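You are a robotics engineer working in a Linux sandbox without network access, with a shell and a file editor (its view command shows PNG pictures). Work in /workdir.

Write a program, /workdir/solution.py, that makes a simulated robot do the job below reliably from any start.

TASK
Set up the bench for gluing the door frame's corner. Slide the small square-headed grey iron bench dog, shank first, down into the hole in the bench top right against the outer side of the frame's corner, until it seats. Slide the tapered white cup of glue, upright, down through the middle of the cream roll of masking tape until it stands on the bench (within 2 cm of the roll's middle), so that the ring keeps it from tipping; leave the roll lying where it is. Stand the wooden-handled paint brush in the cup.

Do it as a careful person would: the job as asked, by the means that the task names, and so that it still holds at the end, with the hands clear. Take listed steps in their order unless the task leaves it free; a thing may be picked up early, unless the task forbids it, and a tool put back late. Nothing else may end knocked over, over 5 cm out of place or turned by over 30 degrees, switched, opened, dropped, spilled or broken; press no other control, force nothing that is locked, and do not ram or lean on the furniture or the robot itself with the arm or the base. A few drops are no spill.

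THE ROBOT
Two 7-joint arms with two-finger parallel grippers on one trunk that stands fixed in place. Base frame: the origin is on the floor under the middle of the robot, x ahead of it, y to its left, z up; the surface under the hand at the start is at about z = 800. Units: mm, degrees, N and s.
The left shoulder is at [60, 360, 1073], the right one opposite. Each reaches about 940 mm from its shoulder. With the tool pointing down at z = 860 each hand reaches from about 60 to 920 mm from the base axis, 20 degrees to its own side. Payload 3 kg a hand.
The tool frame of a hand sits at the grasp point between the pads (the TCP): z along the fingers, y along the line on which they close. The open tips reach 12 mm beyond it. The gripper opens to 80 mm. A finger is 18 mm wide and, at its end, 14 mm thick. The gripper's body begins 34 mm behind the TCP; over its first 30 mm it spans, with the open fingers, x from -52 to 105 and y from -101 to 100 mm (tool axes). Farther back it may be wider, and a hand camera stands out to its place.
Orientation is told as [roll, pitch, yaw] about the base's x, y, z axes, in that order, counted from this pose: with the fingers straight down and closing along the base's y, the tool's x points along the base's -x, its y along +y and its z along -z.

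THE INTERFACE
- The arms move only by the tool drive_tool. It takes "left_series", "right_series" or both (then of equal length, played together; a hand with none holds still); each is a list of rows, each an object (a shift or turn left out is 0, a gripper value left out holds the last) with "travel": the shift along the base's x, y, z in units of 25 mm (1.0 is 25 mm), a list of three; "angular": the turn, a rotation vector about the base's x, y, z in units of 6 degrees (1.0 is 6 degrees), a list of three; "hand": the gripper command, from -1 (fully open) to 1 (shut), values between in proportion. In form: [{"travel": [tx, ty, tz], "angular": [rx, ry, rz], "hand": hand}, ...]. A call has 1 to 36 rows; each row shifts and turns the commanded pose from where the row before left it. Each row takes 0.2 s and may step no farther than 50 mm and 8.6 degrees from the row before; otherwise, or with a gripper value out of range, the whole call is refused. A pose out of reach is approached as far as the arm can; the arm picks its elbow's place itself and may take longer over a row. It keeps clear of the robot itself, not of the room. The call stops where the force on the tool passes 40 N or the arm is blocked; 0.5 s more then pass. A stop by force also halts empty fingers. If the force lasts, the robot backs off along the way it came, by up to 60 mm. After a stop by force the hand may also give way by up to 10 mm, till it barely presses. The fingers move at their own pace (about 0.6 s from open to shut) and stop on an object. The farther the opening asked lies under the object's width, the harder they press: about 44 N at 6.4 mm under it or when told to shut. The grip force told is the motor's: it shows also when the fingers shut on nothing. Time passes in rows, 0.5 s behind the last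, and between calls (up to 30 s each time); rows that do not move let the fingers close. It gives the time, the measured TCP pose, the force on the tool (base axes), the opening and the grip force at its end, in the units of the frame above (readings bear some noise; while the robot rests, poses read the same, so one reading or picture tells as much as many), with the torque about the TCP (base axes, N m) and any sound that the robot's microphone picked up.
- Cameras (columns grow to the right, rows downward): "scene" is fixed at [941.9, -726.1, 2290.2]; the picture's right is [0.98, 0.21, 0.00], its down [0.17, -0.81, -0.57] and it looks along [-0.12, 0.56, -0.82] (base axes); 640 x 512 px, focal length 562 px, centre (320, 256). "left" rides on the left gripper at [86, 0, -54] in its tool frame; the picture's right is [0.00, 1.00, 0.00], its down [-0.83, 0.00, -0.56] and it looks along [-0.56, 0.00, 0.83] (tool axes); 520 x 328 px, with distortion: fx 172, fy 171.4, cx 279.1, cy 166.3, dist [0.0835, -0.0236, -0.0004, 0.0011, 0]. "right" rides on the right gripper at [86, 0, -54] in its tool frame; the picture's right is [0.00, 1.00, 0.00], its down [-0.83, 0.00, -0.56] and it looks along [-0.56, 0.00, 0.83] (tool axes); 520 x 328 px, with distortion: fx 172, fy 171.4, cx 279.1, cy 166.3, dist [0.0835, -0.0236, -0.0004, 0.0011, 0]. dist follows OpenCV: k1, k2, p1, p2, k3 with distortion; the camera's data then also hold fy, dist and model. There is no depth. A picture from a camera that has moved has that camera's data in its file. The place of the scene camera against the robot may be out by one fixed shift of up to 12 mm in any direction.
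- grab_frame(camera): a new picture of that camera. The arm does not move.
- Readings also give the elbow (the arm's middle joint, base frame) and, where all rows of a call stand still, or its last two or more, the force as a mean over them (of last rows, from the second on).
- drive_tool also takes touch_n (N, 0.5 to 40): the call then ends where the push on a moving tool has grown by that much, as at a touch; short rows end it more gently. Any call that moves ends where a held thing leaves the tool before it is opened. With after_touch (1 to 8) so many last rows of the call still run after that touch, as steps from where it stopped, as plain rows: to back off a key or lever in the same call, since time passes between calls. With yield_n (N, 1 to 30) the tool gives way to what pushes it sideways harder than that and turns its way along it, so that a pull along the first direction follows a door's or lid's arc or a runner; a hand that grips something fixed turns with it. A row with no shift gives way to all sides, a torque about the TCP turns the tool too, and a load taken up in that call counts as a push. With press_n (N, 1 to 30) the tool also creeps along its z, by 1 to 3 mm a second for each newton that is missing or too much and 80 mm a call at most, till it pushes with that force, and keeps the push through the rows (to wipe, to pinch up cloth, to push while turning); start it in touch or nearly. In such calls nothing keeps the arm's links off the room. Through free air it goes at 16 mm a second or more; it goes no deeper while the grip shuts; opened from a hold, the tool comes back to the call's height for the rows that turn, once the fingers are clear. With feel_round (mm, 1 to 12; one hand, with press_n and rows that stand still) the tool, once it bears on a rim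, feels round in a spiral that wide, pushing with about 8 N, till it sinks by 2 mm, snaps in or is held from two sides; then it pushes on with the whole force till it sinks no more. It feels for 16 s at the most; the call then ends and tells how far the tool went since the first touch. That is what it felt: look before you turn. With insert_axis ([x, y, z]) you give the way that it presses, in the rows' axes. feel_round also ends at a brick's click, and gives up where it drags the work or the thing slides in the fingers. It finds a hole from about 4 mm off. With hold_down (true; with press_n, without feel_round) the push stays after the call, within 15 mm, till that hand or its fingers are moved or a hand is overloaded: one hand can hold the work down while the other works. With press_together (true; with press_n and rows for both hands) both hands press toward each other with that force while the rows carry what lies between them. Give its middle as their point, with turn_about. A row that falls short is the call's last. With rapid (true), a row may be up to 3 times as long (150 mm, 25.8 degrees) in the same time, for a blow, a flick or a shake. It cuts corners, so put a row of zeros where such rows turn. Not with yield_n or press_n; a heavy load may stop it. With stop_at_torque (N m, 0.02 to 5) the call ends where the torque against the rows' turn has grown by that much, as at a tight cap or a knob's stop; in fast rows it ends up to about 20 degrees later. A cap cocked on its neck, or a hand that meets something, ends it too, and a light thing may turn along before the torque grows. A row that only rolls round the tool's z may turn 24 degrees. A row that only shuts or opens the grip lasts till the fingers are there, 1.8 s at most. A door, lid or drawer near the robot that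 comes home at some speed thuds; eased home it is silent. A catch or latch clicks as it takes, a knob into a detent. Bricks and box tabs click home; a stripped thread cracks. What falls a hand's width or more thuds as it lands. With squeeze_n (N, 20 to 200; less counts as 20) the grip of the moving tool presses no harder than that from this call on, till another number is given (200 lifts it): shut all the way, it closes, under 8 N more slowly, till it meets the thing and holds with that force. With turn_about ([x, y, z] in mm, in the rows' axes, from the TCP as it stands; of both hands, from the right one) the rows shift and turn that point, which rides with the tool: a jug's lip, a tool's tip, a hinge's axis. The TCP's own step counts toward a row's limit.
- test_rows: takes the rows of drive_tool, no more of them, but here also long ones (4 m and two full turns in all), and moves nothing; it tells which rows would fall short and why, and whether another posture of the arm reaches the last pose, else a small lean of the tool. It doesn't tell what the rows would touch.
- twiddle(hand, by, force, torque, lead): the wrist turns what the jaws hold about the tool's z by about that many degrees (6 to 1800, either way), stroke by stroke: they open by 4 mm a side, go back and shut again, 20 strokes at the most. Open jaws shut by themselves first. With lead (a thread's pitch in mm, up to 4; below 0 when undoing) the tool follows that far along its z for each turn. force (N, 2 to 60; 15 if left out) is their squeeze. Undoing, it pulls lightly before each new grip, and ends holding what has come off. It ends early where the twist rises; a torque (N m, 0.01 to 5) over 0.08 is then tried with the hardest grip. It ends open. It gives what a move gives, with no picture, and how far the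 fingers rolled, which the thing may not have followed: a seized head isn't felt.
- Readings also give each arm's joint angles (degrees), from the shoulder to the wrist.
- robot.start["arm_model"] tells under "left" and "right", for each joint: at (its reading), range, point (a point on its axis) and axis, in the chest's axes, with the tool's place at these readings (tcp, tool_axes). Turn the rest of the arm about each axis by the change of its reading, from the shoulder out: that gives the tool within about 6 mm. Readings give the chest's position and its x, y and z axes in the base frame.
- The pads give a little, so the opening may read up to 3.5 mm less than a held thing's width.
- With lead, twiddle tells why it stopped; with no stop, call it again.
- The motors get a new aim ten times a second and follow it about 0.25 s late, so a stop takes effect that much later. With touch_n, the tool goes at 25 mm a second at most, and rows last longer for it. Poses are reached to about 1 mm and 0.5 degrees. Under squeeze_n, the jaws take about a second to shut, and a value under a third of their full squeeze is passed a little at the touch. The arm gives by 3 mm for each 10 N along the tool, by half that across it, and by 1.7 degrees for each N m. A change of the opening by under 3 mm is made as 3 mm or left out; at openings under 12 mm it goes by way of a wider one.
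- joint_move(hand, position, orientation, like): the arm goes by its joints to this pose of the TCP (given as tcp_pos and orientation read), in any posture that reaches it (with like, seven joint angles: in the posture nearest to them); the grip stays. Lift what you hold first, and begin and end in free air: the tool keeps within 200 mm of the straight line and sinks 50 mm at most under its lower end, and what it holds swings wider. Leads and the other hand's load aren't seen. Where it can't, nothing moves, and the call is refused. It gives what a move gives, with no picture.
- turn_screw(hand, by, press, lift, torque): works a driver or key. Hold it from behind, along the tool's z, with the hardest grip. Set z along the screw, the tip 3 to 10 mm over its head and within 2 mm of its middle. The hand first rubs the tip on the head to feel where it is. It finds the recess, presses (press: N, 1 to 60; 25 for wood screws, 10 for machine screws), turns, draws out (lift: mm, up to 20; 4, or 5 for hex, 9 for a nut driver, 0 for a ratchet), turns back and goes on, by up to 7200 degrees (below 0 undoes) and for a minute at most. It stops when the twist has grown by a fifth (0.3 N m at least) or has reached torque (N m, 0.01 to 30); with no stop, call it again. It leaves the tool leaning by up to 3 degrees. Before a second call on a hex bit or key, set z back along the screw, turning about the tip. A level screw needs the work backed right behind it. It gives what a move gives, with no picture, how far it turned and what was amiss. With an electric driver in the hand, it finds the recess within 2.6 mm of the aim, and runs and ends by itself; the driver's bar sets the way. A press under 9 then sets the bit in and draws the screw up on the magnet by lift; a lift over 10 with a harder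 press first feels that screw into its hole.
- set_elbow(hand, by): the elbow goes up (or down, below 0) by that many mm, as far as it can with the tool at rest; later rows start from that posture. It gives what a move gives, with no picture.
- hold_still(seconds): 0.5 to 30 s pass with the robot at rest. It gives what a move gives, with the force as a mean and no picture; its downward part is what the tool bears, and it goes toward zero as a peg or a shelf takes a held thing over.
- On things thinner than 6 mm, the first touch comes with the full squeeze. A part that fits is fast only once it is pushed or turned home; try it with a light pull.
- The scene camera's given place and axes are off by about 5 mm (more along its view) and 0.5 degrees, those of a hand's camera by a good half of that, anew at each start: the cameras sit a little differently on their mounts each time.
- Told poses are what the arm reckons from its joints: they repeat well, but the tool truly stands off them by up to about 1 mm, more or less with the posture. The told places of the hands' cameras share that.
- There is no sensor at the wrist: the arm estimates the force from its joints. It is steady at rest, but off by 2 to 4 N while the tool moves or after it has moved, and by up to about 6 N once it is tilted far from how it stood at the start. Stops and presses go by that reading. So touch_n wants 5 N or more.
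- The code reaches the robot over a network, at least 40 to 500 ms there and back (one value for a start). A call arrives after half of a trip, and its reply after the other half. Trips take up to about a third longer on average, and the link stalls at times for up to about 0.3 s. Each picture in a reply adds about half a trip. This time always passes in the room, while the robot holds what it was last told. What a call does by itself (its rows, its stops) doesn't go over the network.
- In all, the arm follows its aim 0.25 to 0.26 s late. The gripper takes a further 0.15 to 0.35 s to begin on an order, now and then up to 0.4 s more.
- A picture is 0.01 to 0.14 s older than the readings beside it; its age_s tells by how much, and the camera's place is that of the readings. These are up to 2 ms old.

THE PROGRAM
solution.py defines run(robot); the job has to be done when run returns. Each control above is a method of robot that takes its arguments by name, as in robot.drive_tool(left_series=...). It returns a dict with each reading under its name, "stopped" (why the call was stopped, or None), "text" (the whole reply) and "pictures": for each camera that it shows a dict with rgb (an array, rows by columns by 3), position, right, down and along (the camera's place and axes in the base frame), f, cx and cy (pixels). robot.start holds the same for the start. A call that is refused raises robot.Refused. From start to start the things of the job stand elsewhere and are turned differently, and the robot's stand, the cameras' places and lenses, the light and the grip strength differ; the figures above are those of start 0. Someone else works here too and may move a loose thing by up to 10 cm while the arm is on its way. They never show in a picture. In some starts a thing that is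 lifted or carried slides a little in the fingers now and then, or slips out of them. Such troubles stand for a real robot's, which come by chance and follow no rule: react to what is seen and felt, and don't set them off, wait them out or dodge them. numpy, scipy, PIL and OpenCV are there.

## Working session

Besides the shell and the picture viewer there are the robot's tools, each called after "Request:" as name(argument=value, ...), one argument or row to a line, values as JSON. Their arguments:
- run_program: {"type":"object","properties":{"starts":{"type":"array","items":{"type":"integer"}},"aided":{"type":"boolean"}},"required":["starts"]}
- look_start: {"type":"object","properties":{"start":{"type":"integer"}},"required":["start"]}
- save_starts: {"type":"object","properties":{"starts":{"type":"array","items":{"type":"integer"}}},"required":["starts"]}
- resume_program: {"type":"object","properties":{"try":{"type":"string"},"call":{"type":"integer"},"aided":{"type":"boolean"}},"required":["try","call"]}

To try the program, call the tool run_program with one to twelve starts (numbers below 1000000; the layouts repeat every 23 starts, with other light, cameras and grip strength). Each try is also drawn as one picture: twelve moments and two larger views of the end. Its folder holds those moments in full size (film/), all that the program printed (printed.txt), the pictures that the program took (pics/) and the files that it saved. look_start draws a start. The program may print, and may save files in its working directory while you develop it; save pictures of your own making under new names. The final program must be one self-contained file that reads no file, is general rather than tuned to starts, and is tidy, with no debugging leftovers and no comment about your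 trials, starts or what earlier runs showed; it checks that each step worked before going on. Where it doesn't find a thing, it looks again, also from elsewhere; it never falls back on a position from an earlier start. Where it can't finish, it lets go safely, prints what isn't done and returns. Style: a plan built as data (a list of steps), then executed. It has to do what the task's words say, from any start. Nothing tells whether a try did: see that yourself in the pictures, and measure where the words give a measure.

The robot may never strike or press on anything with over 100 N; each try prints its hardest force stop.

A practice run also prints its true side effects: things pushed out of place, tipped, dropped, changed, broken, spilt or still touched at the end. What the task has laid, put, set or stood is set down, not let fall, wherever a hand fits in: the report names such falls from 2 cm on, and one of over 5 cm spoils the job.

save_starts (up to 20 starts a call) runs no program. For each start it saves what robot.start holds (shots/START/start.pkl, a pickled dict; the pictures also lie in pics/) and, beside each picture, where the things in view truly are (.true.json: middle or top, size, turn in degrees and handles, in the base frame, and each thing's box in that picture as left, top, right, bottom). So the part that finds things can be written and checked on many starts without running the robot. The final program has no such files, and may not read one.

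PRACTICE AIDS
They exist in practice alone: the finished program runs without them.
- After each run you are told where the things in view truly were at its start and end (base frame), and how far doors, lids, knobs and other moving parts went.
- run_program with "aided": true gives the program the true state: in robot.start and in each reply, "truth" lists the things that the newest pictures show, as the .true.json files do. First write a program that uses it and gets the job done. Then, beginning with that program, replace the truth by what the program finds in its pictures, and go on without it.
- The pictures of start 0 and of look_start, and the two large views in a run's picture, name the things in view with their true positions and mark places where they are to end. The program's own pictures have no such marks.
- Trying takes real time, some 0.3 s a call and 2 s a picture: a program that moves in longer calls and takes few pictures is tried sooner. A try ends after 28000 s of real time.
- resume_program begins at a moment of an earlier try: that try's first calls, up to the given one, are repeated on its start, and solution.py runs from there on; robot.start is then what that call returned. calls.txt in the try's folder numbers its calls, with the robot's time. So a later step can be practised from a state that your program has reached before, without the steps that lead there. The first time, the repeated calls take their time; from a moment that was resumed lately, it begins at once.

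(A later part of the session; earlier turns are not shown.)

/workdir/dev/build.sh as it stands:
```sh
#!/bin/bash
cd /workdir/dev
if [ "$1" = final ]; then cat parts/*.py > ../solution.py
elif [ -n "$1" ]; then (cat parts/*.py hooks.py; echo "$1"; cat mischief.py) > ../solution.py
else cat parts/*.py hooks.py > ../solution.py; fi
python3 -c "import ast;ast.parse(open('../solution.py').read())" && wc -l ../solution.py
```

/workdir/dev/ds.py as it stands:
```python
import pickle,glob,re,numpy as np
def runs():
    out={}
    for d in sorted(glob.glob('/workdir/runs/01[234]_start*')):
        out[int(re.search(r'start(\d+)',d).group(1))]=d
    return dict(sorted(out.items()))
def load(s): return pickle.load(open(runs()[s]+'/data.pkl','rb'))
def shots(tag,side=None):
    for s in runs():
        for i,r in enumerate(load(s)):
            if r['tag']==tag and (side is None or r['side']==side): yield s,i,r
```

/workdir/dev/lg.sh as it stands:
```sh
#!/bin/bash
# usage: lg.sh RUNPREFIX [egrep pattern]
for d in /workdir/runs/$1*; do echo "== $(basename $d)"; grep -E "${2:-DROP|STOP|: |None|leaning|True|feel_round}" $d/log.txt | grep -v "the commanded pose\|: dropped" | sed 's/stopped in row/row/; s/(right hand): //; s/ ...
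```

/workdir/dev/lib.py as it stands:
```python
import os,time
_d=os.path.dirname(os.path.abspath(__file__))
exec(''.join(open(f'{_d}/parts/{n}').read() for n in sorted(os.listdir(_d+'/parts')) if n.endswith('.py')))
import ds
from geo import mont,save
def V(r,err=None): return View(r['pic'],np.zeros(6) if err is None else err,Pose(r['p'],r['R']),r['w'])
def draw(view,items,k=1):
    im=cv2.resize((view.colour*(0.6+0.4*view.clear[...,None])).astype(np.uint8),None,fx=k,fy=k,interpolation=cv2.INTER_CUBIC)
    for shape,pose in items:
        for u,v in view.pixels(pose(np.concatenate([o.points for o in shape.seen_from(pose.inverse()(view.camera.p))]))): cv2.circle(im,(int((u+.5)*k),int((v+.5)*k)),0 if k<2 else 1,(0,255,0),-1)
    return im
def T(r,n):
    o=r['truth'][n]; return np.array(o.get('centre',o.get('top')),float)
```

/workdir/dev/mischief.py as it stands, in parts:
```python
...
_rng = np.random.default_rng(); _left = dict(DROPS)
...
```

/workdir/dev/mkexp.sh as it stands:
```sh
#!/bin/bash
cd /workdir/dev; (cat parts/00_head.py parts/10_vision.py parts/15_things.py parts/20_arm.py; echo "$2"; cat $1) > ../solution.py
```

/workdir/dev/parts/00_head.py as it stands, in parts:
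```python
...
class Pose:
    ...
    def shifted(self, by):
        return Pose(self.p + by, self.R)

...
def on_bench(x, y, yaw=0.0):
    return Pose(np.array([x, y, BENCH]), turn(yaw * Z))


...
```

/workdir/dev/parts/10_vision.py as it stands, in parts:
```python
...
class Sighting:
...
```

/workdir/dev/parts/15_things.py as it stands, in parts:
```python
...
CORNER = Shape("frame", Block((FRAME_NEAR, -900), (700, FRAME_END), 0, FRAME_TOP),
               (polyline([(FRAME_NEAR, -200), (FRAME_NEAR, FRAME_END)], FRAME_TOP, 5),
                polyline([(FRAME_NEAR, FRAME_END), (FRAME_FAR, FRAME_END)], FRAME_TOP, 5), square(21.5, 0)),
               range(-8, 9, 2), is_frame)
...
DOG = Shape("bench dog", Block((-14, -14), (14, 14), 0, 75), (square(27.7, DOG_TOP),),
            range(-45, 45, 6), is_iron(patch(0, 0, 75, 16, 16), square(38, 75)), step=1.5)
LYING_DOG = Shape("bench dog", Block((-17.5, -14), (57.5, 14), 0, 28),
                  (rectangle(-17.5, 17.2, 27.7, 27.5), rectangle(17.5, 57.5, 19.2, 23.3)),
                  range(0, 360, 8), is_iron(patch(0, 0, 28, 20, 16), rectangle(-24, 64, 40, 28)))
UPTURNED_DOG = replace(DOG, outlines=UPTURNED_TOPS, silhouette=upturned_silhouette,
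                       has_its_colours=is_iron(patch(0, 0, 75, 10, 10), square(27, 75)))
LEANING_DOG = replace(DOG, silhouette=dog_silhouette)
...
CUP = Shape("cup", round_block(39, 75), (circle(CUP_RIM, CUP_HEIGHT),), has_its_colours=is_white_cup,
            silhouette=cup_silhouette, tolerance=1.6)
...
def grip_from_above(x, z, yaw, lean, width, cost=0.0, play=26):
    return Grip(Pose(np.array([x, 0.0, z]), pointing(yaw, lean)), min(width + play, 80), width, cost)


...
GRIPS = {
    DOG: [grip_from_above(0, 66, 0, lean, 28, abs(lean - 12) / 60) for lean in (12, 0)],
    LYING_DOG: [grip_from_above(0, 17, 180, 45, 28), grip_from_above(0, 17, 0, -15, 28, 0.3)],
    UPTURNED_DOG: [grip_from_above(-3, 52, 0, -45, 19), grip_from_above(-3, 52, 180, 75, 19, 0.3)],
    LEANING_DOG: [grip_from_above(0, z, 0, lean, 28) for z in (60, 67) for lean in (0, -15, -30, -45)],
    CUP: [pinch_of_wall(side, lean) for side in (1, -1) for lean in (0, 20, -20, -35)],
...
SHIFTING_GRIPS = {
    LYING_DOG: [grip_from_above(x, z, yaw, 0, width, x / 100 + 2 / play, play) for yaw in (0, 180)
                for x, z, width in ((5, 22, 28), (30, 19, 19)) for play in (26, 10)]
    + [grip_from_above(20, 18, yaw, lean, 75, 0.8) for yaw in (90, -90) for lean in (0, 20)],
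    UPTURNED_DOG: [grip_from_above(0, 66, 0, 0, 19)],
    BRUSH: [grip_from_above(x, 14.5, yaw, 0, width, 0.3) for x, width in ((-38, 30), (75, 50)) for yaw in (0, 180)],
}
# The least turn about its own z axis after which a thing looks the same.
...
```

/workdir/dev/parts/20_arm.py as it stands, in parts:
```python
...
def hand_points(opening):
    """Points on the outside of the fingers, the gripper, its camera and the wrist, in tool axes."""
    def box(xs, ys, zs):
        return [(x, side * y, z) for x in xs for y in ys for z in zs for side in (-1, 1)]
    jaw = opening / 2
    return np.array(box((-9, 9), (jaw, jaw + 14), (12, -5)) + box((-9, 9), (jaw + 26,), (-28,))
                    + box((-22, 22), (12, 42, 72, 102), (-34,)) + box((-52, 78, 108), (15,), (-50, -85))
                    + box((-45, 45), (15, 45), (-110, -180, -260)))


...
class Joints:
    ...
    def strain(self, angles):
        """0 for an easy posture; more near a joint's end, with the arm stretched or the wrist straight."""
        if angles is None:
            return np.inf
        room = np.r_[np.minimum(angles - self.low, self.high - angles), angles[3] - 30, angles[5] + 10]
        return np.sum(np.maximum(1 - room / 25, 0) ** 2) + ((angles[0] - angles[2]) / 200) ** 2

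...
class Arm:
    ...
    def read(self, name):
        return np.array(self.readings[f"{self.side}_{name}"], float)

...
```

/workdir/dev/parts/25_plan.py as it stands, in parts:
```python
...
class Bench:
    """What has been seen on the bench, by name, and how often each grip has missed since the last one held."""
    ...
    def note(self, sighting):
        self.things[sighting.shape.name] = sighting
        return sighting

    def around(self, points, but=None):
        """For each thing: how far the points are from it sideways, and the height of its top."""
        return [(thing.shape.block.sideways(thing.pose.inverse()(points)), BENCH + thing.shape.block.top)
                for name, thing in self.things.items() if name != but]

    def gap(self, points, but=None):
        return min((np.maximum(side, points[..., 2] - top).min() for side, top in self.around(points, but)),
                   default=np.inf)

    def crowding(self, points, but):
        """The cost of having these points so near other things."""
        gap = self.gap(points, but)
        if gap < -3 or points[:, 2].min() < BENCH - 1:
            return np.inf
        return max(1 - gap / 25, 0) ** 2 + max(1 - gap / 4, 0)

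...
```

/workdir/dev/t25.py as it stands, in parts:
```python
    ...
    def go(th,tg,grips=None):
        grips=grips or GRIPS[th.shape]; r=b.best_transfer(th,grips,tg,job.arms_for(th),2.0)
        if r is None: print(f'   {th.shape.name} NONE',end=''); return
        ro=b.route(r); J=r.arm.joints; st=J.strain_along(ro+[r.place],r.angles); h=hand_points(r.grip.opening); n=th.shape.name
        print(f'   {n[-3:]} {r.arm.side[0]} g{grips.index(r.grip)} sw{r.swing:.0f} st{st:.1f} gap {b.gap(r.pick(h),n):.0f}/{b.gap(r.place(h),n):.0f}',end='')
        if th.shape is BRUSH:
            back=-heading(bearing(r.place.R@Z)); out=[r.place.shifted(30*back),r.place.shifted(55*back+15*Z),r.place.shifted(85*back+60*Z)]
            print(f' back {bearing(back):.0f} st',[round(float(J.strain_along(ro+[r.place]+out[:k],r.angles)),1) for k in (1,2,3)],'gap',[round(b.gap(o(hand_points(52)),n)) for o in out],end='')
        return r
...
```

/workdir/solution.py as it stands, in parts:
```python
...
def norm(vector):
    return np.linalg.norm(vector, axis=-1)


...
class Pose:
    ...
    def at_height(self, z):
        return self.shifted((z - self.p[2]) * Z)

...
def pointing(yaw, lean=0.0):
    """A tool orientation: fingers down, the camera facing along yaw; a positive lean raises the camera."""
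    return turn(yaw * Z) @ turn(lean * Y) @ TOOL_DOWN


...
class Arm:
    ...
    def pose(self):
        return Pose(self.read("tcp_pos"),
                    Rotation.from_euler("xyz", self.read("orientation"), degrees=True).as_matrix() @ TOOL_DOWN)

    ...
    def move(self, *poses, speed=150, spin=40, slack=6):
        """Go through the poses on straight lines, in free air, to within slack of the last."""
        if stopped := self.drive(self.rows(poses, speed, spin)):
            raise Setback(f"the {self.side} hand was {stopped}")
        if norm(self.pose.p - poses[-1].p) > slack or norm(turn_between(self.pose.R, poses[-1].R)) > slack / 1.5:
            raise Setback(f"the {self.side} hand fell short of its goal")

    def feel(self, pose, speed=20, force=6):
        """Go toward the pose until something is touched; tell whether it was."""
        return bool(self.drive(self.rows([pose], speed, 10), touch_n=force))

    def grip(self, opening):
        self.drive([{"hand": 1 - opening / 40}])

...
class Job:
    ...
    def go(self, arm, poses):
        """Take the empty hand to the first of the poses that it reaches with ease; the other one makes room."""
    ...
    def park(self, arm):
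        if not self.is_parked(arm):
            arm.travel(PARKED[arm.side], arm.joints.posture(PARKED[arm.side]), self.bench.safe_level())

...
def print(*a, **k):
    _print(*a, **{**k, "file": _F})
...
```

```bash
cd /workdir/dev; ./lg.sh 035 "DROP|Not done|Done|nowhere|seated True|leaning|feel_round|did not|met some|moved|not in|short" 120
```

```text
== 035_start1
[143] DROP [-4.8 -1.6  0. ] 7 [ 0.8  4.2 77. ] tilt 13 yaw 0.0
[177] leaning LEANING_DOG [ 598.2 -178.2] yaw 2 sup 0.74 err [-0.8 -1.2] tilt 12
[247] DROP [-7.1  4.   0. ] 7 [-1.2 -0.8 77. ] tilt 16 yaw 5.0
[292] leaning LEANING_DOG [ 596.8 -183.4] yaw 8 sup 0.73 err [-0.2 -1.4] tilt 16
[320] DROP bench dog row 6 [463.0, -266.0, 814.0] tilt 90 yaw 99.0
[404] DROP [-3.5 -0.9  0. ] 7 [ 0.8  5.2 77. ] tilt 14 yaw 92.0
[438] leaning LEANING_DOG [ 598.5 -176.8] yaw 1 sup 0.70 err [-0.5 -0.8] tilt 15
[525] dog_is_seated True #51
Done: the dog is seated, the cup stands in the roll and the brush in the cup.
== 035_start11
[162] DROP [-2.  -2.8  0. ] 7 [ 1.4  3.7 77. ] tilt 13 yaw -89.0
[194] leaning LEANING_DOG [597.4 -77.4] yaw 1 sup 0.69 err [-1.6 -0.4] tilt 13
[219] DROP bench dog row 5 [569.0, -32.0, 814.0] tilt 90 yaw -87.0
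seat the bench dog in the hole: the hand met something on its way down to the bench dog
seat the bench dog in the hole: the hand met something on its way down to the bench dog
seat the bench dog in the hole: the bench dog met something on its way down
[503] dog_is_seated True #47
Done: the dog is seated, the cup stands in the roll and the brush in the cup.
== 035_start2
[124] DROP [-3.8 -0.9  0. ] 7 [-5.4 -2.1 77. ] tilt 0 yaw -90.0
[163] DROP [-7.  3.  0.] 28 [-28.4 -54.1  54. ] tilt 90 yaw -69.0
seat the bench dog in the hole: the hand met something on its way down to the bench dog
seat the bench dog in the hole: the hand met something on its way down to the bench dog
seat the bench dog in the hole: the hand met something on its way down to the bench dog
seat the bench dog in the hole: the hand met something on its way down to the bench dog
[321] DROP bench dog row 11 [489.0, -155.0, 814.0] tilt 90 yaw -118.0
[395] DROP [-7.2  3.   0. ] 7 [-9.4  3.9 77. ] tilt 0 yaw 0.0
[452] dog_is_seated True #50
Done: the dog is seated, the cup stands in the roll and the brush in the cup.
== 035_start23
[152] DROP [-7.2  4.2  0. ] 7 [-6.9  4.  77. ] tilt 0 yaw 0.0
[198] DROP [-2.4 -5.8  0. ] 7 [ 1.1 -1.  77. ] tilt 11 yaw 0.0
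[250] leaning LEANING_DOG [598.8 -80.4] yaw 2 sup 0.78 err [-0.2  0.6] tilt 11
[320] DROP [-4.   0.9  0. ] 15 [ 0.1  1.  76. ] tilt 11 yaw 0.0
[354] leaning LEANING_DOG [598.7 -78.7] yaw -0 sup 0.81 err [0.7 0.3] tilt 11
[659] dog_is_seated True #58
Done: the dog is seated, the cup stands in the roll and the brush in the cup.
== 035_start24
[147] DROP [-7.9  3.1  0. ] 7 [ 0.1 -3.3 77. ] tilt 18 yaw 0.0
[194] leaning LEANING_DOG [ 597.6 -185.3] yaw 2 sup 0.72 err [-0.4 -1.3] tilt 19
[266] DROP [-4.3  5.5  0. ] 15 [ 0.1 -1.3 77. ] tilt 17 yaw 0.0
[300] leaning LEANING_DOG [ 597.9 -182.5] yaw 1 sup 0.75 err [-0.1 -0.5] tilt 18
seat the bench dog in the hole: the bench dog has moved
[357] leaning LEANING_DOG [ 598.3 -182.6] yaw 1 sup 0.72 err [ 0.3 -0.6] tilt 18
[428] DROP [-3.6 -6.8  0. ] 28 [-4.9 -6.3 77. ] tilt 0 yaw 0.0
[473] DROP [-4.9  6.8  0. ] 28 [-5.9  7.7 77. ] tilt 0 yaw 3.0
[527] feel_round [ 598.6 -180.6  825.8]
[545] dog_is_seated True #55
Done: the dog is seated, the cup stands in the roll and the brush in the cup.
== 035_start5
[144] DROP [-4.5 -1.4  0. ] 7 [ 1.1  2.9 77. ] tilt 13 yaw -89.0
[178] leaning LEANING_DOG [ 598.4 -128.1] yaw 2 sup 0.77 err [-0.6 -0.1] tilt 13
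[246] DROP [-1.8  4.5  0. ] 7 [ 1.1 -2.1 77. ] tilt 11 yaw -91.0
[280] leaning LEANING_DOG [ 599. -134.] yaw -0 sup 0.75 err [-0. -1.] tilt 11
[348] DROP [-3.4  0.8  0. ] 15 [ 0.1 -0.1 76. ] tilt 11 yaw -90.0
[381] leaning LEANING_DOG [ 597.8 -131.6] yaw 0 sup 0.77 err [-0.2 -0.6] tilt 11
[400] DROP bench dog row 4 [577.0, -94.0, 831.0] tilt 51 yaw -88.0
[423] leaning LEANING_DOG [575.7 -94.4] yaw -1 sup 0.89 err [-0.3 -1.4] tilt 51
[501] dog_is_seated True #51
Done: the dog is seated, the cup stands in the roll and the brush in the cup.
```

```bash
cd /workdir/dev; ls ../runs | tail -8 | tr '\n' ' '; sed -n '/DROP bench dog row 5/,/way down$/p' ../runs/035_start11/log.txt | grep -v "seated False" | cut -c1-140; echo; sed -n '/DROP \[-7.  3/,/DROP bench/p' ../runs/035_start2/log.txt | grep -v "seated False" | cut -c1-140; grep -c STOP ../runs/035_start23/log.txt
```

```text
034_start5 034_start6 035_start1 035_start11 035_start2 035_start23 035_start24 035_start5 [219] DROP bench dog row 5 [569.0, -32.0, 814.0] tilt 90 yaw -87.0
seat the bench dog in the hole: dropped
[239] confirm LYING_DOG [568.5 -32.1] yaw -87 sup 0.94 err [-0.5 -0.1] #26
[239] plan None 0.0s
[239] plan right grip 6 yaw -87 swing 0 tip 0 to [ 440.  -125.7  800. ] q [ 20.  33.  15. 113. -14.  36. -50.] 0.4s
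seat the bench dog in the hole: the hand met something on its way down to the bench dog
[269] confirm LYING_DOG [568.6 -32.1] yaw -87 sup 0.96 err [-0.4 -0.1] #29
[269] plan None 0.0s
[269] plan right grip 6 yaw -87 swing 0 tip 0 to [ 440.  -125.7  800. ] q [ 20.  33.  15. 113. -14.  36. -50.] 0.3s
seat the bench dog in the hole: the hand met something on its way down to the bench dog
[299] confirm LYING_DOG [568.5 -32.2] yaw -87 sup 0.95 err [-0.5 -0.2] #32
[299] plan None 0.0s
[299] plan right grip 13 yaw -87 swing 0 tip 0 to [ 440.  -125.7  800. ] q [  21.   31.    9.  122.  -53.   16. -105.] 0.4s
[319] picked w 75.0 f 24 sup 1.00 held err [-0.7 -0.1  0.1] tilt 90 #33
[323] carried held err [-1.3 -0.   0.1] tilt 90 [  8.   9.  13. 150. -79.   8. -86.]
[329] lowered dz -0.1 [-2.5  0.8 -3.7] held err [-0.6 -0.4 -0.1] tilt 90
[345] confirm LYING_DOG [ 441.8 -145.5] yaw -86 sup 0.93 err [-0.2 -0.5] #35
[345] plan right grip 0 yaw -86 swing 0 tip 90 to [ 440.  -125.7  800. ] q [ 26.  28.  18. 125. -44.  71. -19.] 0.1s
[362] picked w 27.9 f 24 sup 1.00 held err [0.5 0.2 0.1] tilt 90 #36
[368] carried held err [-0.6 12.4 27. ] tilt 6 [ -30.    7.   52.  149.   76.   38. -139.]
seat the bench dog in the hole: the bench dog met something on its way down

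[163] DROP [-7.  3.  0.] 28 [-28.4 -54.1  54. ] tilt 90 yaw -69.0
seat the bench dog in the hole: dropped
[190] confirm LYING_DOG [ 570.4 -135.2] yaw 111 sup 0.99 err [ 0.4 -0.2] #24
[190] plan None 0.0s
[190] plan right grip 3 yaw 111 swing 0 tip 0 to [ 440.  -170.9  800. ] q [ 11.  26.  10. 125.  -9.  30. -83.] 0.2s
seat the bench dog in the hole: the hand met something on its way down to the bench dog
[219] confirm LYING_DOG [ 570.5 -135.2] yaw 111 sup 1.00 err [ 0.5 -0.2] #27
[219] plan None 0.0s
[219] plan right grip 3 yaw 111 swing 0 tip 0 to [ 440.  -170.9  800. ] q [ 11.  26.  10. 125.  -9.  30. -83.] 0.2s
seat the bench dog in the hole: the hand met something on its way down to the bench dog
[247] confirm LYING_DOG [ 570.3 -135.3] yaw 111 sup 0.99 err [ 0.3 -0.3] #30
[247] plan None 0.0s
[247] plan right grip 7 yaw 111 swing 0 tip 0 to [ 440.  -170.9  800. ] q [ 14.  26.   7. 125.  -7.  29.  96.] 0.2s
seat the bench dog in the hole: the hand met something on its way down to the bench dog
[274] confirm LYING_DOG [ 570.5 -135.3] yaw 111 sup 0.99 err [ 0.5 -0.3] #33
[274] plan None 0.0s
[274] plan right grip 7 yaw 111 swing 0 tip 0 to [ 440.  -170.9  800. ] q [ 14.  26.   7. 125.  -7.  29.  96.] 0.2s
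seat the bench dog in the hole: the hand met something on its way down to the bench dog
[299] confirm LYING_DOG [ 570.5 -135.1] yaw 111 sup 1.00 err [ 0.5 -0.1] #36
[299] plan None 0.0s
[299] plan right grip 5 yaw 111 swing 0 tip 0 to [ 440.  -170.9  800. ] q [ 13.  26.  11. 125. -10.  30. -79.] 0.4s
[316] picked w 18.8 f 41 sup 0.91 held err [ 0.2 -0.1  0. ] tilt 90 #37
[321] DROP bench dog row 11 [489.0, -155.0, 814.0] tilt 90 yaw -118.0
3
```

```bash
cd /workdir/dev; cat > /tmp/x.py <<'E'

def run(robot):
    job = Job(robot); arm = job.right; job.park(job.left); side = 598 + 16
    for yaw in (90, 0):
        for d in (15, 17, 19, 22, 25, 28, 31, 35, 40, 50, 70) if yaw else (10, 12, 15, 20, 25, 30, 40):
            top = Pose(np.array([side - 20 * (yaw > 0) - d, -130.0, 862]), pointing(yaw))
            if norm(arm.pose.p - top.p) > 70 or d == 10: job.go(arm, [top.at_height(950)]); arm.grip(40)
            arm.move(top); hit = arm.feel(top.at_height(814), speed=8, force=5)
            print(yaw, d, hit, f"depth {arm.pose.p[2] - 844:.1f}", end="; "); arm.move(top)
        print()
E
cat parts/*.py /tmp/x.py > ../solution.py
```

```text
(no output)
```

Request:
run_program(
  starts=[3],
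  aided=true,
)

```text
start 3: the program ran to its end; ended at 167 s after 64 calls; force stops 0; side effects: none; picture: runs/036_start3/film.png
truly, at the start (base frame, mm): iron bench dog middle [462.0, -401.0, 837.0], turned 8.0 degrees; dog hole top [598.0, -80.0, 760.0], turned -90.0 degrees; glue cup middle [403.0, 257.0, 838.0], turned -177.0 degrees; bench end top [1080.0, 550.0, 800.0], turned -90.0 degrees; paint brush middle [272.0, 397.0, 808.0], turned 107.0 degrees
truly, at the end (base frame, mm): iron bench dog middle [462.0, -401.0, 837.0], turned 8.0 degrees; dog hole top [598.0, -80.0, 760.0], turned -90.0 degrees; glue cup middle [403.0, 257.0, 838.0], turned -177.0 degrees; bench end top [1080.0, 550.0, 800.0], turned -90.0 degrees; paint brush middle [272.0, 397.0, 808.0], turned 107.0 degrees; tape measure middle [537.0, -440.0, 833.0], turned -90.0 degrees; packing block middle [450.0, 700.0, 820.0], turned -90.0 degrees; packing block middle [300.0, 700.0, 820.0], turned -90.0 degrees
90 15 True depth -5.9; 90 17 True depth -8.9; 90 19 True depth -11.3; 90 22 True depth -17.5; 90 25 False depth -30.4; 90 28 False depth -27.9; 90 31 False depth -31.6; 90 35 False depth -31.6; 90 40 False depth -30.5; 90 50 False depth -29.6; 90 70 False depth -30.9; 
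0 10 True depth -19.0; 0 12 False depth -31.2; 0 15 False depth -30.9; 0 20 False depth -31.5; 0 25 False depth -30.5; 0 30 False depth -31.5; 0 40 False depth -31.5;
```

```bash
cd /workdir/dev; python3 - <<'E'
def edit(p,*pairs):
    s=open(p).read()
    for a,b in pairs:
        assert s.count(a)==1,(p,a,s.count(a)); s=s.replace(a,b)
    open(p,'w').write(s)
edit('parts/20_arm.py',('''    return np.array(box((-9, 9), (jaw, jaw + 14), (12, -5)) + box((-9, 9), (jaw + 26,), (-28,))
                    + box((-22, 22), (12, 42, 72, 102), (-34,)) + box((-52, 78, 108), (15,), (-50, -85))
                    + box((-45, 45), (15, 45), (-110, -180, -260)))
''','''    flank = [box((-10.5, 10.5), (jaw + y,), (z,)) for y, z in ((19, -8), (22, -14), (24, -20), (25, -28))]
    return np.array(box((-9, 9), (jaw, jaw + 14), (12, -1)) + sum(flank, [])
                    + box((-22, 22), (12, 42, 72, 102), (-34,)) + box((-52, 78, 108), (15,), (-50, -85))
                    + box((-45, 45), (15, 45), (-110, -180, -260)))
'''))
E
(python3 t25.py | cut -c1-105; python3 plantest2.py cock 1 2; python3 plantest2.py lean 1 3; python3 plantest2.py down 1 3 ) > /tmp/a.txt 2>&1 & (python3 plantest2.py lie 1 8; python3 plantest2.py up 1 4) > /tmp/b.txt 2>&1; wait; cat /tmp/a.txt /tmp/b.txt
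```

```text
1   dog r g0 sw17 st0.0 gap 55/5   cup l g0 sw0 st0.0 gap 122/18   ush l g0 sw0 st0.1 gap 133/36 back 135
2   dog r g0 sw-25 st0.0 gap 60/5   cup l g0 sw0 st0.0 gap 90/18   ush l g1 sw60 st0.0 gap 67/24 back 94 
3   dog r g1 sw-8 st0.1 gap 30/6   cup l g4 sw0 st0.0 gap 82/18   brush NONE
4   dog r g1 sw42 st0.0 gap 10/5   cup l g0 sw0 st0.0 gap 60/18   ush r g2 sw0 st0.2 gap 150/35 back -151
5   dog r g1 sw36 st0.1 gap 72/6   cup l g0 sw0 st0.0 gap 99/18   ush l g0 sw0 st0.1 gap 67/36 back 137 s
6   dog r g1 sw-34 st0.0 gap 18/6   cup l g7 sw120 st0.3 gap 144/18   ush l g0 sw30 st0.0 gap 241/36 back
7   dog r g0 sw0 st0.0 gap 58/5   cup l g0 sw0 st0.0 gap 53/18   ush l g0 sw0 st0.0 gap 46/36 back 118 st
8   dog r g1 sw2 st0.0 gap 30/4   cup l g4 sw0 st0.0 gap 60/18   ush l g0 sw0 st0.0 gap 85/36 back 131 st
9   dog r g0 sw49 st0.0 gap 60/5   cup l g4 sw0 st0.0 gap 78/18   ush l g2 sw-30 st0.0 gap 110/35 back -1
10   dog r g0 sw3 st0.0 gap 21/5   cup l g4 sw-30 st0.0 gap 91/18   ush l g0 sw0 st0.0 gap 178/36 back 14
11   dog r g1 sw-26 st0.0 gap 20/6   cup l g4 sw0 st0.0 gap 185/18   ush l g0 sw0 st0.0 gap 115/36 back 1
12   dog r g0 sw40 st0.1 gap 33/5   cup l g0 sw0 st0.0 gap 27/18   ush l g0 sw30 st0.0 gap 191/36 back 94
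13   dog r g1 sw-27 st0.0 gap 30/6   cup l g4 sw0 st0.0 gap 94/18   ush l g0 sw0 st0.6 gap 130/36 back 12
14   dog r g0 sw54 st0.0 gap 60/5   cup l g0 sw0 st0.0 gap 62/18   ush l g1 sw90 st0.2 gap 255/24 back 11
15   dog r g0 sw60 st0.0 gap 55/5   cup l g4 sw0 st0.0 gap 200/18   ush l g2 sw-30 st0.0 gap 54/35 back -
16   dog r g0 sw45 st0.0 gap 63/5   cup l g0 sw0 st0.0 gap 62/18   ush l g0 sw0 st0.0 gap 84/36 back 116 
17   dog r g0 sw4 st0.0 gap 53/5   cup l g0 sw0 st0.0 gap 27/18   ush l g0 sw0 st0.0 gap 28/36 back 85 st
18   dog r g1 sw-7 st0.0 gap 22/6   cup l g0 sw0 st0.0 gap 90/18   ush l g0 sw60 st0.0 gap 64/36 back 126
19   dog r g0 sw3 st0.0 gap 33/5   cup l g0 sw0 st0.0 gap 87/18   ush l g0 sw0 st0.0 gap 84/36 back 79 st
20   dog r g1 sw9 st0.0 gap 4/6   cup l g4 sw0 st0.0 gap 162/18   ush l g2 sw-90 st0.0 gap 215/35 back -1
21   dog r g0 sw3 st0.1 gap 87/5   cup l g4 sw-30 st0.0 gap 81/18   ush l g0 sw-150 st0.0 gap 225/36 back
22   dog r g0 sw7 st0.0 gap 25/5   cup l g0 sw0 st0.0 gap 72/18   brush NONE
0   dog r g0 sw69 st0.1 gap 60/5   cup l g0 sw0 st0.0 gap 77/18   ush l g0 sw-30 st0.1 gap 137/36 back 14
cock {'g1': 2, 'g4': 2, 'g5': 34, 'g6': 7, 'g7': 1, 'shift': 46} 
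lean {'NONE': 2, 'g0': 5, 'g1': 5, 'g2': 4, 'g3': 15, 'g4': 13, 'g5': 13, 'g6': 11, 'g7': 1, 'shift': 67} 2:[-24.  27.]y24t63 2:[-25. -60.]y-17t63
down {'g0': 50, 'g1': 14, 'g2': 5, 'right': 64, 'shift': 5} 
lie {'NONE': 3, 'g0': 55, 'g1': 17, 'g10': 6, 'g11': 10, 'g12': 3, 'g13': 8, 'g2': 31, 'g3': 12, 'g4': 4, 'g5': 2, 'g6': 23, 'g7': 4, 'g8': 5, 'g9': 1, 'right': 72, 'shift': 109} 4:[-41. -85.]y10t0 20:[ -45. -411.]y-165t0 22:[ -27. -235.]y153t0
up {'direct': 92} 
```

```bash
cd /workdir/dev; cat > t32.py <<'E'
from lib import *
b=Bench(); hole=on_bench(598,-80); b.note(Sighting(CORNER,hole))
for gi,g in enumerate(GRIPS[DOG]):
    for yaw in (0,90,180):
        pl=on_bench(598,-80,yaw).shifted(-40*Z)@g.tool; pts=pl(hand_points(g.opening)); (side,top),=b.around(pts); gp=np.maximum(side,pts[:,2]-top); k=gp.argmin()
        print(gi,yaw,round(gp[k],1),hand_points(g.opening)[k],round(b.crowding(pts,None),2))
E
python3 t32.py; sed -i 's/sw{r.swing:.0f} st/y{bearing(r.pick.R@-X):.0f} sw{r.swing:.0f} st/' t25.py; python3 t25.py | cut -c1-40 | paste - - -
```

```text
0 0 1.6 [-10.5 -51.  -20. ] 1.49
0 90 -25.0 [ -9. -41.  12.] inf
0 180 4.7 [  9. -27.  12.] 0.66
1 0 5.5 [-10.5 -46.   -8. ] 0.61
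1 90 -25.0 [ -9. -41.  12.] inf
1 180 5.5 [ 10.5 -46.   -8. ] 0.61
1   dog r g0 y163 sw17 st0.0 gap 55/5   	2   dog r g0 y-155 sw-25 st0.0 gap 60/5 	3   dog r g1 y8 sw-8 st0.1 gap 30/6   cu
4   dog r g1 y138 sw42 st0.0 gap 10/5   	5   dog r g1 y144 sw36 st0.1 gap 72/6   	6   dog r g1 y34 sw-34 st0.0 gap 18/6   
7   dog r g0 y180 sw0 st0.0 gap 58/5   c	8   dog r g1 y178 sw2 st0.0 gap 30/4   c	9   dog r g0 y131 sw49 st0.0 gap 60/5   
10   dog r g0 y177 sw3 st0.0 gap 21/5   	11   dog r g1 y26 sw-26 st0.0 gap 20/6  	12   dog r g0 y140 sw40 st0.1 gap 33/5  
13   dog r g1 y27 sw-27 st0.0 gap 30/6  	14   dog r g0 y126 sw54 st0.0 gap 60/5  	15   dog r g0 y120 sw60 st0.0 gap 55/5  
16   dog r g0 y135 sw45 st0.0 gap 63/5  	17   dog r g0 y176 sw4 st0.0 gap 53/5   	18   dog r g1 y7 sw-7 st0.0 gap 22/6   c
19   dog r g0 y177 sw3 st0.0 gap 33/5   	20   dog r g1 y-9 sw9 st0.0 gap 4/6   cu	21   dog r g0 y177 sw3 st0.1 gap 87/5   
22   dog r g0 y173 sw7 st0.0 gap 25/5   	0   dog r g0 y111 sw69 st0.1 gap 60/5   	
```

```bash
cd /workdir/dev; python3 - <<'E'
import glob,re,collections
c=collections.defaultdict(list)
for f in sorted(glob.glob('../runs/0[123]*/log.txt')):
    last=None; fr=False
    for l in open(f):
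        m=re.search(r'plan (\w+) grip (\d+) yaw (-?\d+) swing (-?\d+) tip 0 to \[.* 760\. *\]',l)
        if m: last=(m[1],int(m[2]),round((int(m[3])+int(m[4]))/90)*90%360); fr=False
        if 'feel_round' in l: fr=True
        if 'did not go down' in l: c[last].append('X')
        if 'dog_is_seated True' in l and last: c[last].append('f' if fr else '.'); last=None
for k,v in c.items(): print(k,''.join(v))
E
```

```text
('right', 0, 0) .f......f.............f......f.
```

```bash
cd /workdir/dev; python3 - <<'E'
def edit(p,*pairs):
    s=open(p).read()
    for a,b in pairs:
        assert s.count(a)==1,(p,a,s.count(a)); s=s.replace(a,b)
    open(p,'w').write(s)
edit('parts/15_things.py',("grip_from_above(0, 66, 0, lean, 28, abs(lean - 12) / 60) for lean in (12, 0)","grip_from_above(0, 66, 0, lean, 28) for lean in (5, 0, 12)"))
edit('parts/20_arm.py',("""with the arm stretched or the wrist straight.\"\"\"""","""with the arm stretched or twisted, the wrist straight.\"\"\""""),
("+ ((angles[0] - angles[2]) / 200) ** 2","+ ((angles[0] - angles[2]) / 200) ** 2 + (angles[6] / 400) ** 2"))
E
python3 t32.py | grep -v " 90 "; python3 t25.py | cut -c1-112
```

```text
0 0 3.8 [-10.5 -51.  -20. ] 0.77
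0 180 6.0 [  9. -27.  12.] 0.58
1 0 5.5 [-10.5 -46.   -8. ] 0.61
1 180 5.5 [ 10.5 -46.   -8. ] 0.61
2 0 1.6 [-10.5 -51.  -20. ] 1.49
2 180 4.7 [  9. -27.  12.] 0.66
1   dog r g1 y-17 sw17 st0.0 gap 53/6   cup l g0 y60 sw0 st0.0 gap 122/18   ush l g0 y-45 sw0 st0.2 gap 133/36 b
2   dog r g1 y25 sw-25 st0.0 gap 56/6   cup l g0 y0 sw0 st0.0 gap 90/18   ush l g1 y-146 sw60 st0.1 gap 67/24 ba
3   dog r g1 y8 sw-8 st0.1 gap 30/6   cup l g0 y-90 sw0 st0.1 gap 78/18   brush NONE
4   dog r g0 y-42 sw42 st0.0 gap 9/4   cup l g0 y0 sw0 st0.0 gap 60/18   ush r g2 y-151 sw0 st0.2 gap 150/35 bac
5   dog r g1 y-36 sw36 st0.1 gap 74/6   cup l g0 y0 sw0 st0.0 gap 99/18   ush l g0 y-43 sw-30 st0.1 gap 67/36 ba
6   dog r g1 y34 sw-34 st0.0 gap 18/6   cup l g7 y174 sw120 st0.3 gap 144/18   ush l g0 y-71 sw30 st0.1 gap 241/
7   dog r g1 y-0 sw0 st0.0 gap 56/6   cup l g0 y0 sw0 st0.0 gap 53/18   ush l g0 y-62 sw0 st0.1 gap 46/36 back 1
8   dog r g0 y-2 sw2 st0.0 gap 28/4   cup l g4 y0 sw0 st0.0 gap 60/18   ush l g0 y-49 sw0 st0.1 gap 85/36 back 1
9   dog r g1 y41 sw-41 st0.0 gap 56/6   cup l g4 y0 sw0 st0.0 gap 78/18   ush l g2 y-76 sw-30 st0.0 gap 110/35 b
10   dog r g1 y-3 sw3 st0.0 gap 23/6   cup l g4 y0 sw-30 st0.0 gap 91/18   ush l g0 y-35 sw0 st0.1 gap 178/36 ba
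11   dog r g1 y26 sw-26 st0.0 gap 20/6   cup l g4 y0 sw0 st0.0 gap 185/18   ush l g0 y-34 sw0 st0.1 gap 115/36 b
12   dog r g1 y-40 sw40 st0.0 gap 30/6   cup l g0 y0 sw0 st0.0 gap 27/18   ush l g0 y-116 sw30 st0.1 gap 191/36 
13   dog r g1 y27 sw-27 st0.0 gap 30/6   cup l g4 y30 sw0 st0.1 gap 94/18   ush l g0 y-55 sw0 st0.6 gap 130/36 b
14   dog r g1 y36 sw-36 st0.0 gap 37/6   cup l g0 y30 sw0 st0.0 gap 62/18   ush l g1 y-151 sw90 st0.4 gap 255/24
15   dog r g1 y30 sw-30 st0.0 gap 59/6   cup l g4 y0 sw0 st0.0 gap 200/18   ush l g2 y-82 sw-30 st0.1 gap 54/35 
16   dog r g1 y-45 sw45 st0.0 gap 57/6   cup l g0 y0 sw0 st0.0 gap 62/18   ush l g0 y-64 sw0 st0.1 gap 84/36 bac
17   dog r g1 y-4 sw4 st0.0 gap 49/6   cup l g0 y0 sw0 st0.0 gap 27/18   ush l g0 y-95 sw0 st0.1 gap 28/36 back 
18   dog r g1 y7 sw-7 st0.0 gap 22/6   cup l g0 y30 sw0 st0.0 gap 90/18   ush l g0 y-114 sw60 st0.1 gap 64/36 ba
19   dog r g1 y-3 sw3 st0.0 gap 41/6   cup l g0 y0 sw0 st0.0 gap 87/18   ush l g0 y-101 sw0 st0.1 gap 84/36 back
20   dog r g1 y-9 sw9 st0.0 gap 4/6   cup l g4 y30 sw0 st0.0 gap 162/18   ush l g2 y-29 sw-90 st0.0 gap 215/35 b
21   dog r g1 y-3 sw3 st0.0 gap 98/6   cup l g0 y-60 sw30 st0.1 gap 31/18   ush l g0 y60 sw-150 st0.1 gap 225/36
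22   dog r g1 y-7 sw7 st0.0 gap 30/6   cup l g0 y0 sw0 st0.0 gap 72/18   brush NONE
0   dog r g0 y21 sw-21 st0.0 gap 27/4   cup l g0 y0 sw0 st0.0 gap 77/18   ush l g0 y-6 sw-30 st0.2 gap 137/36 ba
```

```bash
cd /workdir/dev; (python3 plantest2.py lie 2 12 > /tmp/a.txt 2>&1 & python3 plantest2.py lean 2 8 > /tmp/b.txt 2>&1; wait); cat /tmp/a.txt /tmp/b.txt; python3 - <<'E'
def edit(p,*pairs):
    s=open(p).read()
    for a,b in pairs:
        assert s.count(a)==1,(p,a,s.count(a)); s=s.replace(a,b)
    open(p,'w').write(s)
edit('parts/15_things.py',('''    LYING_DOG: [grip_from_above(x, z, yaw, 0, width, x / 100 + 2 / play, play) for yaw in (0, 180)
                for x, z, width in ((5, 22, 28), (30, 19, 19)) for play in (26, 10)]
''','''    LYING_DOG: [grip_from_above(x, z, yaw, lean, width, x / 100 + 2 / play + abs(lean) / 100, play)
                for x, z, width in ((5, 22, 28), (30, 19, 19)) for yaw in (0, 180) for lean in (0, 25, -20)
                for play in (26, 10)]
'''),
('''    UPTURNED_DOG: [grip_from_above(0, 66, 0, 0, 19)],
''','''    UPTURNED_DOG: [grip_from_above(0, 66, 0, 0, 19)],
    LEANING_DOG: [grip_from_above(0, z, 0, lean, 28, 0.3, 12) for z in (60, 67) for lean in (0, -20, -40, -60)],
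'''))
E
(python3 plantest2.py lie 2 12 > /tmp/a.txt 2>&1 & python3 plantest2.py lean 2 8 > /tmp/b.txt 2>&1; wait); cat /tmp/a.txt /tmp/b.txt
```

```text
lie {'NONE': 1, 'g0': 77, 'g1': 19, 'g10': 7, 'g11': 15, 'g12': 8, 'g13': 9, 'g2': 18, 'g3': 18, 'g4': 3, 'g5': 1, 'g6': 64, 'g7': 14, 'g8': 19, 'g9': 3, 'right': 96, 'shift': 179} 4:[-39. -69.]y18t0
lean {'NONE': 4, 'g0': 18, 'g1': 10, 'g2': 8, 'g3': 32, 'g4': 38, 'g5': 39, 'g6': 29, 'g7': 6, 'shift': 180} 5:[ -25. -110.]y16t63 6:[-24. -87.]y-24t60 14:[-24. -74.]y-25t62 14:[-25. -92.]y-18t62
lie {'NONE': 1, 'g0': 77, 'g1': 19, 'g11': 1, 'g14': 3, 'g15': 1, 'g16': 5, 'g2': 17, 'g20': 14, 'g21': 3, 'g22': 2, 'g26': 6, 'g27': 14, 'g28': 7, 'g29': 7, 'g3': 15, 'g4': 5, 'g5': 1, 'g7': 3, 'g8': 62, 'g9': 13, 'right': 96, 'shift': 179} 4:[-39. -69.]y18t0
lean {'NONE': 1, 'g0': 17, 'g1': 6, 'g10': 12, 'g12': 3, 'g13': 1, 'g2': 4, 'g3': 28, 'g4': 38, 'g5': 38, 'g6': 29, 'g7': 5, 'g8': 1, 'g9': 1, 'shift': 183} 14:[-24. -74.]y-25t62
```

```bash
cd /workdir/dev; grep -n "LYING_DOG: \[grip_from_above(x" -A5 parts/15_things.py; python3 plantest2.py lie 1 8 | sed 's/{.*NONE/NONE/; s/, .g0.*}//'; cat > t33.py <<'E'
from lib import *
import pickle
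class Rb: pass
s=[s for s in ds.runs() if s%23==4][0]
rb=Rb(); rb.start=pickle.load(open(f'../shots/4/start.pkl','rb')); job=Job(rb); D=ds.load(s); t=D[-1]['truth']; b=job.bench
hole=on_bench(*T(D[-1],'dog hole')[:2]); b.note(Sighting(CORNER,hole)); cup=b.note(Sighting(CUP,on_bench(*t['glue cup']['centre'][:2]))); print(cup.pose.p-hole.p)
for m,yaw in (((-39,-69),18),((-41,-85),10)):
    th=Sighting(LYING_DOG,on_bench(*(hole.p[:2]+m),yaw)@Pose(-20*X,np.eye(3)))
    print([round(b.gap((th.pose@g.tool)(hand_points(g.opening)),'bench dog')) for g in GRIPS[LYING_DOG]+SHIFTING_GRIPS[LYING_DOG]])
E
python3 t33.py
```

```text
198:    LYING_DOG: [grip_from_above(x, z, yaw, lean, width, x / 100 + 2 / play + abs(lean) / 100, play)
199-                for x, z, width in ((5, 22, 28), (30, 19, 19)) for yaw in (0, 180) for lean in (0, 25, -20)
200-                for play in (26, 10)]
201-    + [grip_from_above(20, 18, yaw, lean, 75, 0.8) for yaw in (90, -90) for lean in (0, 20)],
202-    UPTURNED_DOG: [grip_from_above(0, 66, 0, 0, 19)],
203-    LEANING_DOG: [grip_from_above(0, z, 0, lean, 28, 0.3, 12) for z in (60, 67) for lean in (0, -20, -40, -60)],
lie NONE': 3 4:[-41. -85.]y10t0 20:[ -45. -411.]y-165t0 22:[ -27. -235.]y153t0
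[-95. -25.   0.]
[-31, -31, -23, -19, -18, -13, -30, -24, -23, -19, -31, -23, -17, -14, -8, -8, -3, -3, -17, -17, -8, -8, -19, -19, -15, -15, -7, -13, -7, -11]
[-22, -31, -19, -19, -13, -13, -29, -29, -19, -19, -31, -31, -14, -14, -8, -8, -3, -3, -18, -18, -8, -8, -20, -20, -15, -15, -7, -11, -7, -9]
```

```bash
cd /workdir/dev; python3 - <<'E'
p='parts/15_things.py'; s=open(p).read()
a=s[s.index('    LYING_DOG: [grip_from_above(x, z, yaw, lean, width'):s.index('    + [grip_from_above(20, 18')]
s=s.replace(a,'''    LYING_DOG: [grip_from_above(x, z, yaw, lean, width, cost + 2 / play + abs(lean) / 100, play)
                for x, z, width, cost in ((5, 22, 28, 0), (30, 19, 19, 0.3), (5, 29, 28, 0.8), (27, 25, 19, 1))
                for yaw in (0, 180) for lean in (0, 25) for play in (26, 10)]
''')
open(p,'w').write(s)
E
python3 t33.py; (python3 plantest2.py lie 1 8 > /tmp/a.txt 2>&1 & python3 plantest2.py lie 2 12 > /tmp/b.txt 2>&1; wait); cat /tmp/a.txt /tmp/b.txt
```

```text
[-95. -25.   0.]
[-31, -31, -23, -19, -18, -13, -23, -19, -31, -23, -8, -8, -3, -3, -8, -8, -19, -19, -23, -18, -18, -11, -23, -18, -28, -23, -11, -11, 1, 3, -11, -11, -21, -21, -7, -13, -7, -11]
[-22, -31, -19, -19, -13, -13, -19, -19, -31, -31, -8, -8, -3, -3, -8, -8, -20, -20, -15, -12, -8, -6, -15, -12, -24, -24, -11, -11, 3, 3, -11, -11, -23, -23, -7, -11, -7, -9]
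lie {'NONE': 1, 'g0': 55, 'g1': 16, 'g10': 1, 'g11': 2, 'g12': 1, 'g14': 4, 'g15': 2, 'g2': 16, 'g20': 1, 'g25': 1, 'g28': 1, 'g3': 11, 'g32': 1, 'g34': 2, 'g35': 7, 'g36': 10, 'g37': 6, 'g4': 3, 'g6': 38, 'g7': 5, 'right': 71, 'shift': 112} 20:[ -45. -411.]y-165t0
lie {'g0': 77, 'g1': 19, 'g10': 3, 'g11': 1, 'g12': 5, 'g14': 9, 'g15': 3, 'g16': 1, 'g19': 1, 'g2': 17, 'g25': 3, 'g29': 1, 'g3': 15, 'g33': 1, 'g34': 6, 'g35': 14, 'g36': 6, 'g37': 7, 'g4': 7, 'g6': 66, 'g7': 14, 'right': 96, 'shift': 180} 
```

```bash
cd /workdir/dev; grep -q FORCE mischief.py || cat >> mischief.py <<'E'
if "FORCE" in globals():
    _bt = Bench.best_transfer; _flip = [0]
    def _forced(self, thing, grips, targets, arms, limit):
        if thing.shape is LYING_DOG:
            if limit < 3:
                _flip[0] += 1
                if _flip[0] % 3: return None
            else:
                high = [g for g in grips if g.tool.p[2] > 24]
                for k in _rng.permutation(len(high)):
                    if r := _bt(self, thing, [high[k]], targets, arms, limit): return r
        return _bt(self, thing, grips, targets, arms, limit)
    Bench.best_transfer = _forced
E
./build.sh 'DROPS={"bench dog":2}; ROWS=(3,12); TWIST=(10,30); CUT=(3,5); FORCE=1'
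```

```text
1627 ../solution.py
```

Request:
run_program(
  starts=[2,27,28,43,45],
  aided=true,
)

```text
start 2: the program ran to its end; ended at 438 s after 282 calls; force stops 0; side effects: none; picture: runs/037_start2/film.png
truly, at the start (base frame, mm): iron bench dog middle [502.0, -207.0, 837.0], turned -65.0 degrees; dog hole top [598.0, -80.0, 760.0], turned -90.0 degrees; glue cup middle [496.0, 149.0, 838.0], turned -40.0 degrees; bench end top [1080.0, 550.0, 800.0], turned -90.0 degrees; paint brush middle [544.0, 465.0, 808.0], turned 34.0 degrees; tape measure middle [537.0, -440.0, 833.0], turned -90.0 degrees; masking tape middle [690.0, 305.0, 812.0], turned -90.0 degrees
truly, at the end (base frame, mm): iron bench dog middle [598.0, -80.0, 797.0], turned 180.0 degrees; dog hole top [598.0, -80.0, 760.0], turned -90.0 degrees; glue cup middle [496.0, 149.0, 838.0], turned -40.0 degrees; bench end top [1080.0, 550.0, 800.0], turned -90.0 degrees; paint brush middle [544.0, 465.0, 808.0], turned 34.0 degrees; packing block middle [450.0, 700.0, 820.0], turned -90.0 degrees; packing block middle [300.0, 700.0, 820.0], turned -90.0 degrees; tape measure middle [537.0, -440.0, 833.0], turned -90.0 degrees

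start 27: the program ran to its end; ended at 165 s after 94 calls; force stops 0; side effects: none; picture: runs/037_start27/film.png
truly, at the start (base frame, mm): iron bench dog middle [581.0, -384.0, 837.0], turned 48.0 degrees; dog hole top [598.0, -130.0, 760.0], turned -90.0 degrees; glue cup middle [503.0, -155.0, 838.0], turned -84.0 degrees; bench end top [1080.0, 500.0, 800.0], turned -90.0 degrees; paint brush middle [311.0, 230.0, 808.0], turned -151.0 degrees; masking tape middle [661.0, 336.0, 812.0], turned -90.0 degrees; tape measure middle [537.0, -490.0, 833.0], turned -90.0 degrees; brush water pot middle [890.0, 470.0, 847.0], turned -90.0 degrees
truly, at the end (base frame, mm): iron bench dog middle [588.0, -212.0, 814.0], turned -159.0 degrees; dog hole top [598.0, -130.0, 760.0], turned -90.0 degrees; glue cup middle [503.0, -155.0, 838.0], turned -84.0 degrees; bench end top [1080.0, 500.0, 800.0], turned -90.0 degrees; paint brush middle [311.0, 230.0, 808.0], turned -151.0 degrees; packing block middle [450.0, 650.0, 820.0], turned -90.0 degrees; packing block middle [300.0, 650.0, 820.0], turned -90.0 degrees; tape measure middle [537.0, -490.0, 833.0], turned -90.0 degrees

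start 28: the program ran to its end; ended at 420 s after 240 calls; force stops 0; side effects: none; picture: runs/037_start28/film.png
truly, at the start (base frame, mm): iron bench dog middle [462.0, -296.0, 837.0], turned -126.0 degrees; dog hole top [598.0, -130.0, 760.0], turned -90.0 degrees; glue cup middle [450.0, -89.0, 838.0], turned -15.0 degrees; bench end top [1080.0, 500.0, 800.0], turned -90.0 degrees; paint brush middle [462.0, 348.0, 808.0], turned 137.0 degrees; tape measure middle [537.0, -490.0, 833.0], turned -90.0 degrees; masking tape middle [662.0, 223.0, 812.0], turned -90.0 degrees
truly, at the end (base frame, mm): iron bench dog middle [597.0, -130.0, 797.0], turned 180.0 degrees; dog hole top [598.0, -130.0, 760.0], turned -90.0 degrees; glue cup middle [450.0, -89.0, 838.0], turned -15.0 degrees; bench end top [1080.0, 500.0, 800.0], turned -90.0 degrees; paint brush middle [462.0, 348.0, 808.0], turned 137.0 degrees; packing block middle [450.0, 650.0, 820.0], turned -90.0 degrees; packing block middle [300.0, 650.0, 820.0], turned -90.0 degrees; tape measure middle [537.0, -490.0, 833.0], turned -90.0 degrees

start 43: the program ran to its end; ended at 512 s after 295 calls; force stops 0; side effects: none; picture: runs/037_start43/film.png
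truly, at the start (base frame, mm): iron bench dog middle [491.0, -450.0, 837.0], turned -99.0 degrees; dog hole top [598.0, -80.0, 760.0], turned -90.0 degrees; glue cup middle [369.0, 165.0, 838.0], turned 86.0 degrees; bench end top [1080.0, 550.0, 800.0], turned -90.0 degrees; paint brush middle [522.0, 442.0, 808.0], turned -29.0 degrees; tape measure middle [537.0, -440.0, 833.0], turned -90.0 degrees
truly, at the end (base frame, mm): iron bench dog middle [598.0, -80.0, 797.0], turned -90.0 degrees; dog hole top [598.0, -80.0, 760.0], turned -90.0 degrees; glue cup middle [369.0, 165.0, 838.0], turned 86.0 degrees; bench end top [1080.0, 550.0, 800.0], turned -90.0 degrees; paint brush middle [522.0, 442.0, 808.0], turned -29.0 degrees; packing block middle [450.0, 700.0, 820.0], turned -90.0 degrees; packing block middle [300.0, 700.0, 820.0], turned -90.0 degrees; tape measure middle [541.0, -443.0, 833.0], turned -94.0 degrees

start 45: the program ran to its end; ended at 585 s after 326 calls; force stops 0; side effects: none; picture: runs/037_start45/film.png
truly, at the start (base frame, mm): iron bench dog middle [567.0, -391.0, 837.0], turned 83.0 degrees; dog hole top [598.0, -180.0, 760.0], turned -90.0 degrees; glue cup middle [723.0, 125.0, 838.0], turned 121.0 degrees; bench end top [1080.0, 450.0, 800.0], turned -90.0 degrees; paint brush middle [281.0, 110.0, 808.0], turned -55.0 degrees; masking tape middle [677.0, 393.0, 812.0], turned -90.0 degrees
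truly, at the end (base frame, mm): iron bench dog middle [598.0, -180.0, 797.0], turned 180.0 degrees; dog hole top [598.0, -180.0, 760.0], turned -90.0 degrees; glue cup middle [723.0, 125.0, 838.0], turned 121.0 degrees; bench end top [1080.0, 450.0, 800.0], turned -90.0 degrees; paint brush middle [281.0, 110.0, 808.0], turned -55.0 degrees; packing block middle [450.0, 600.0, 820.0], turned -90.0 degrees; packing block middle [300.0, 600.0, 820.0], turned -90.0 degrees; tape measure middle [537.0, -540.0, 833.0], turned -90.0 degrees
```

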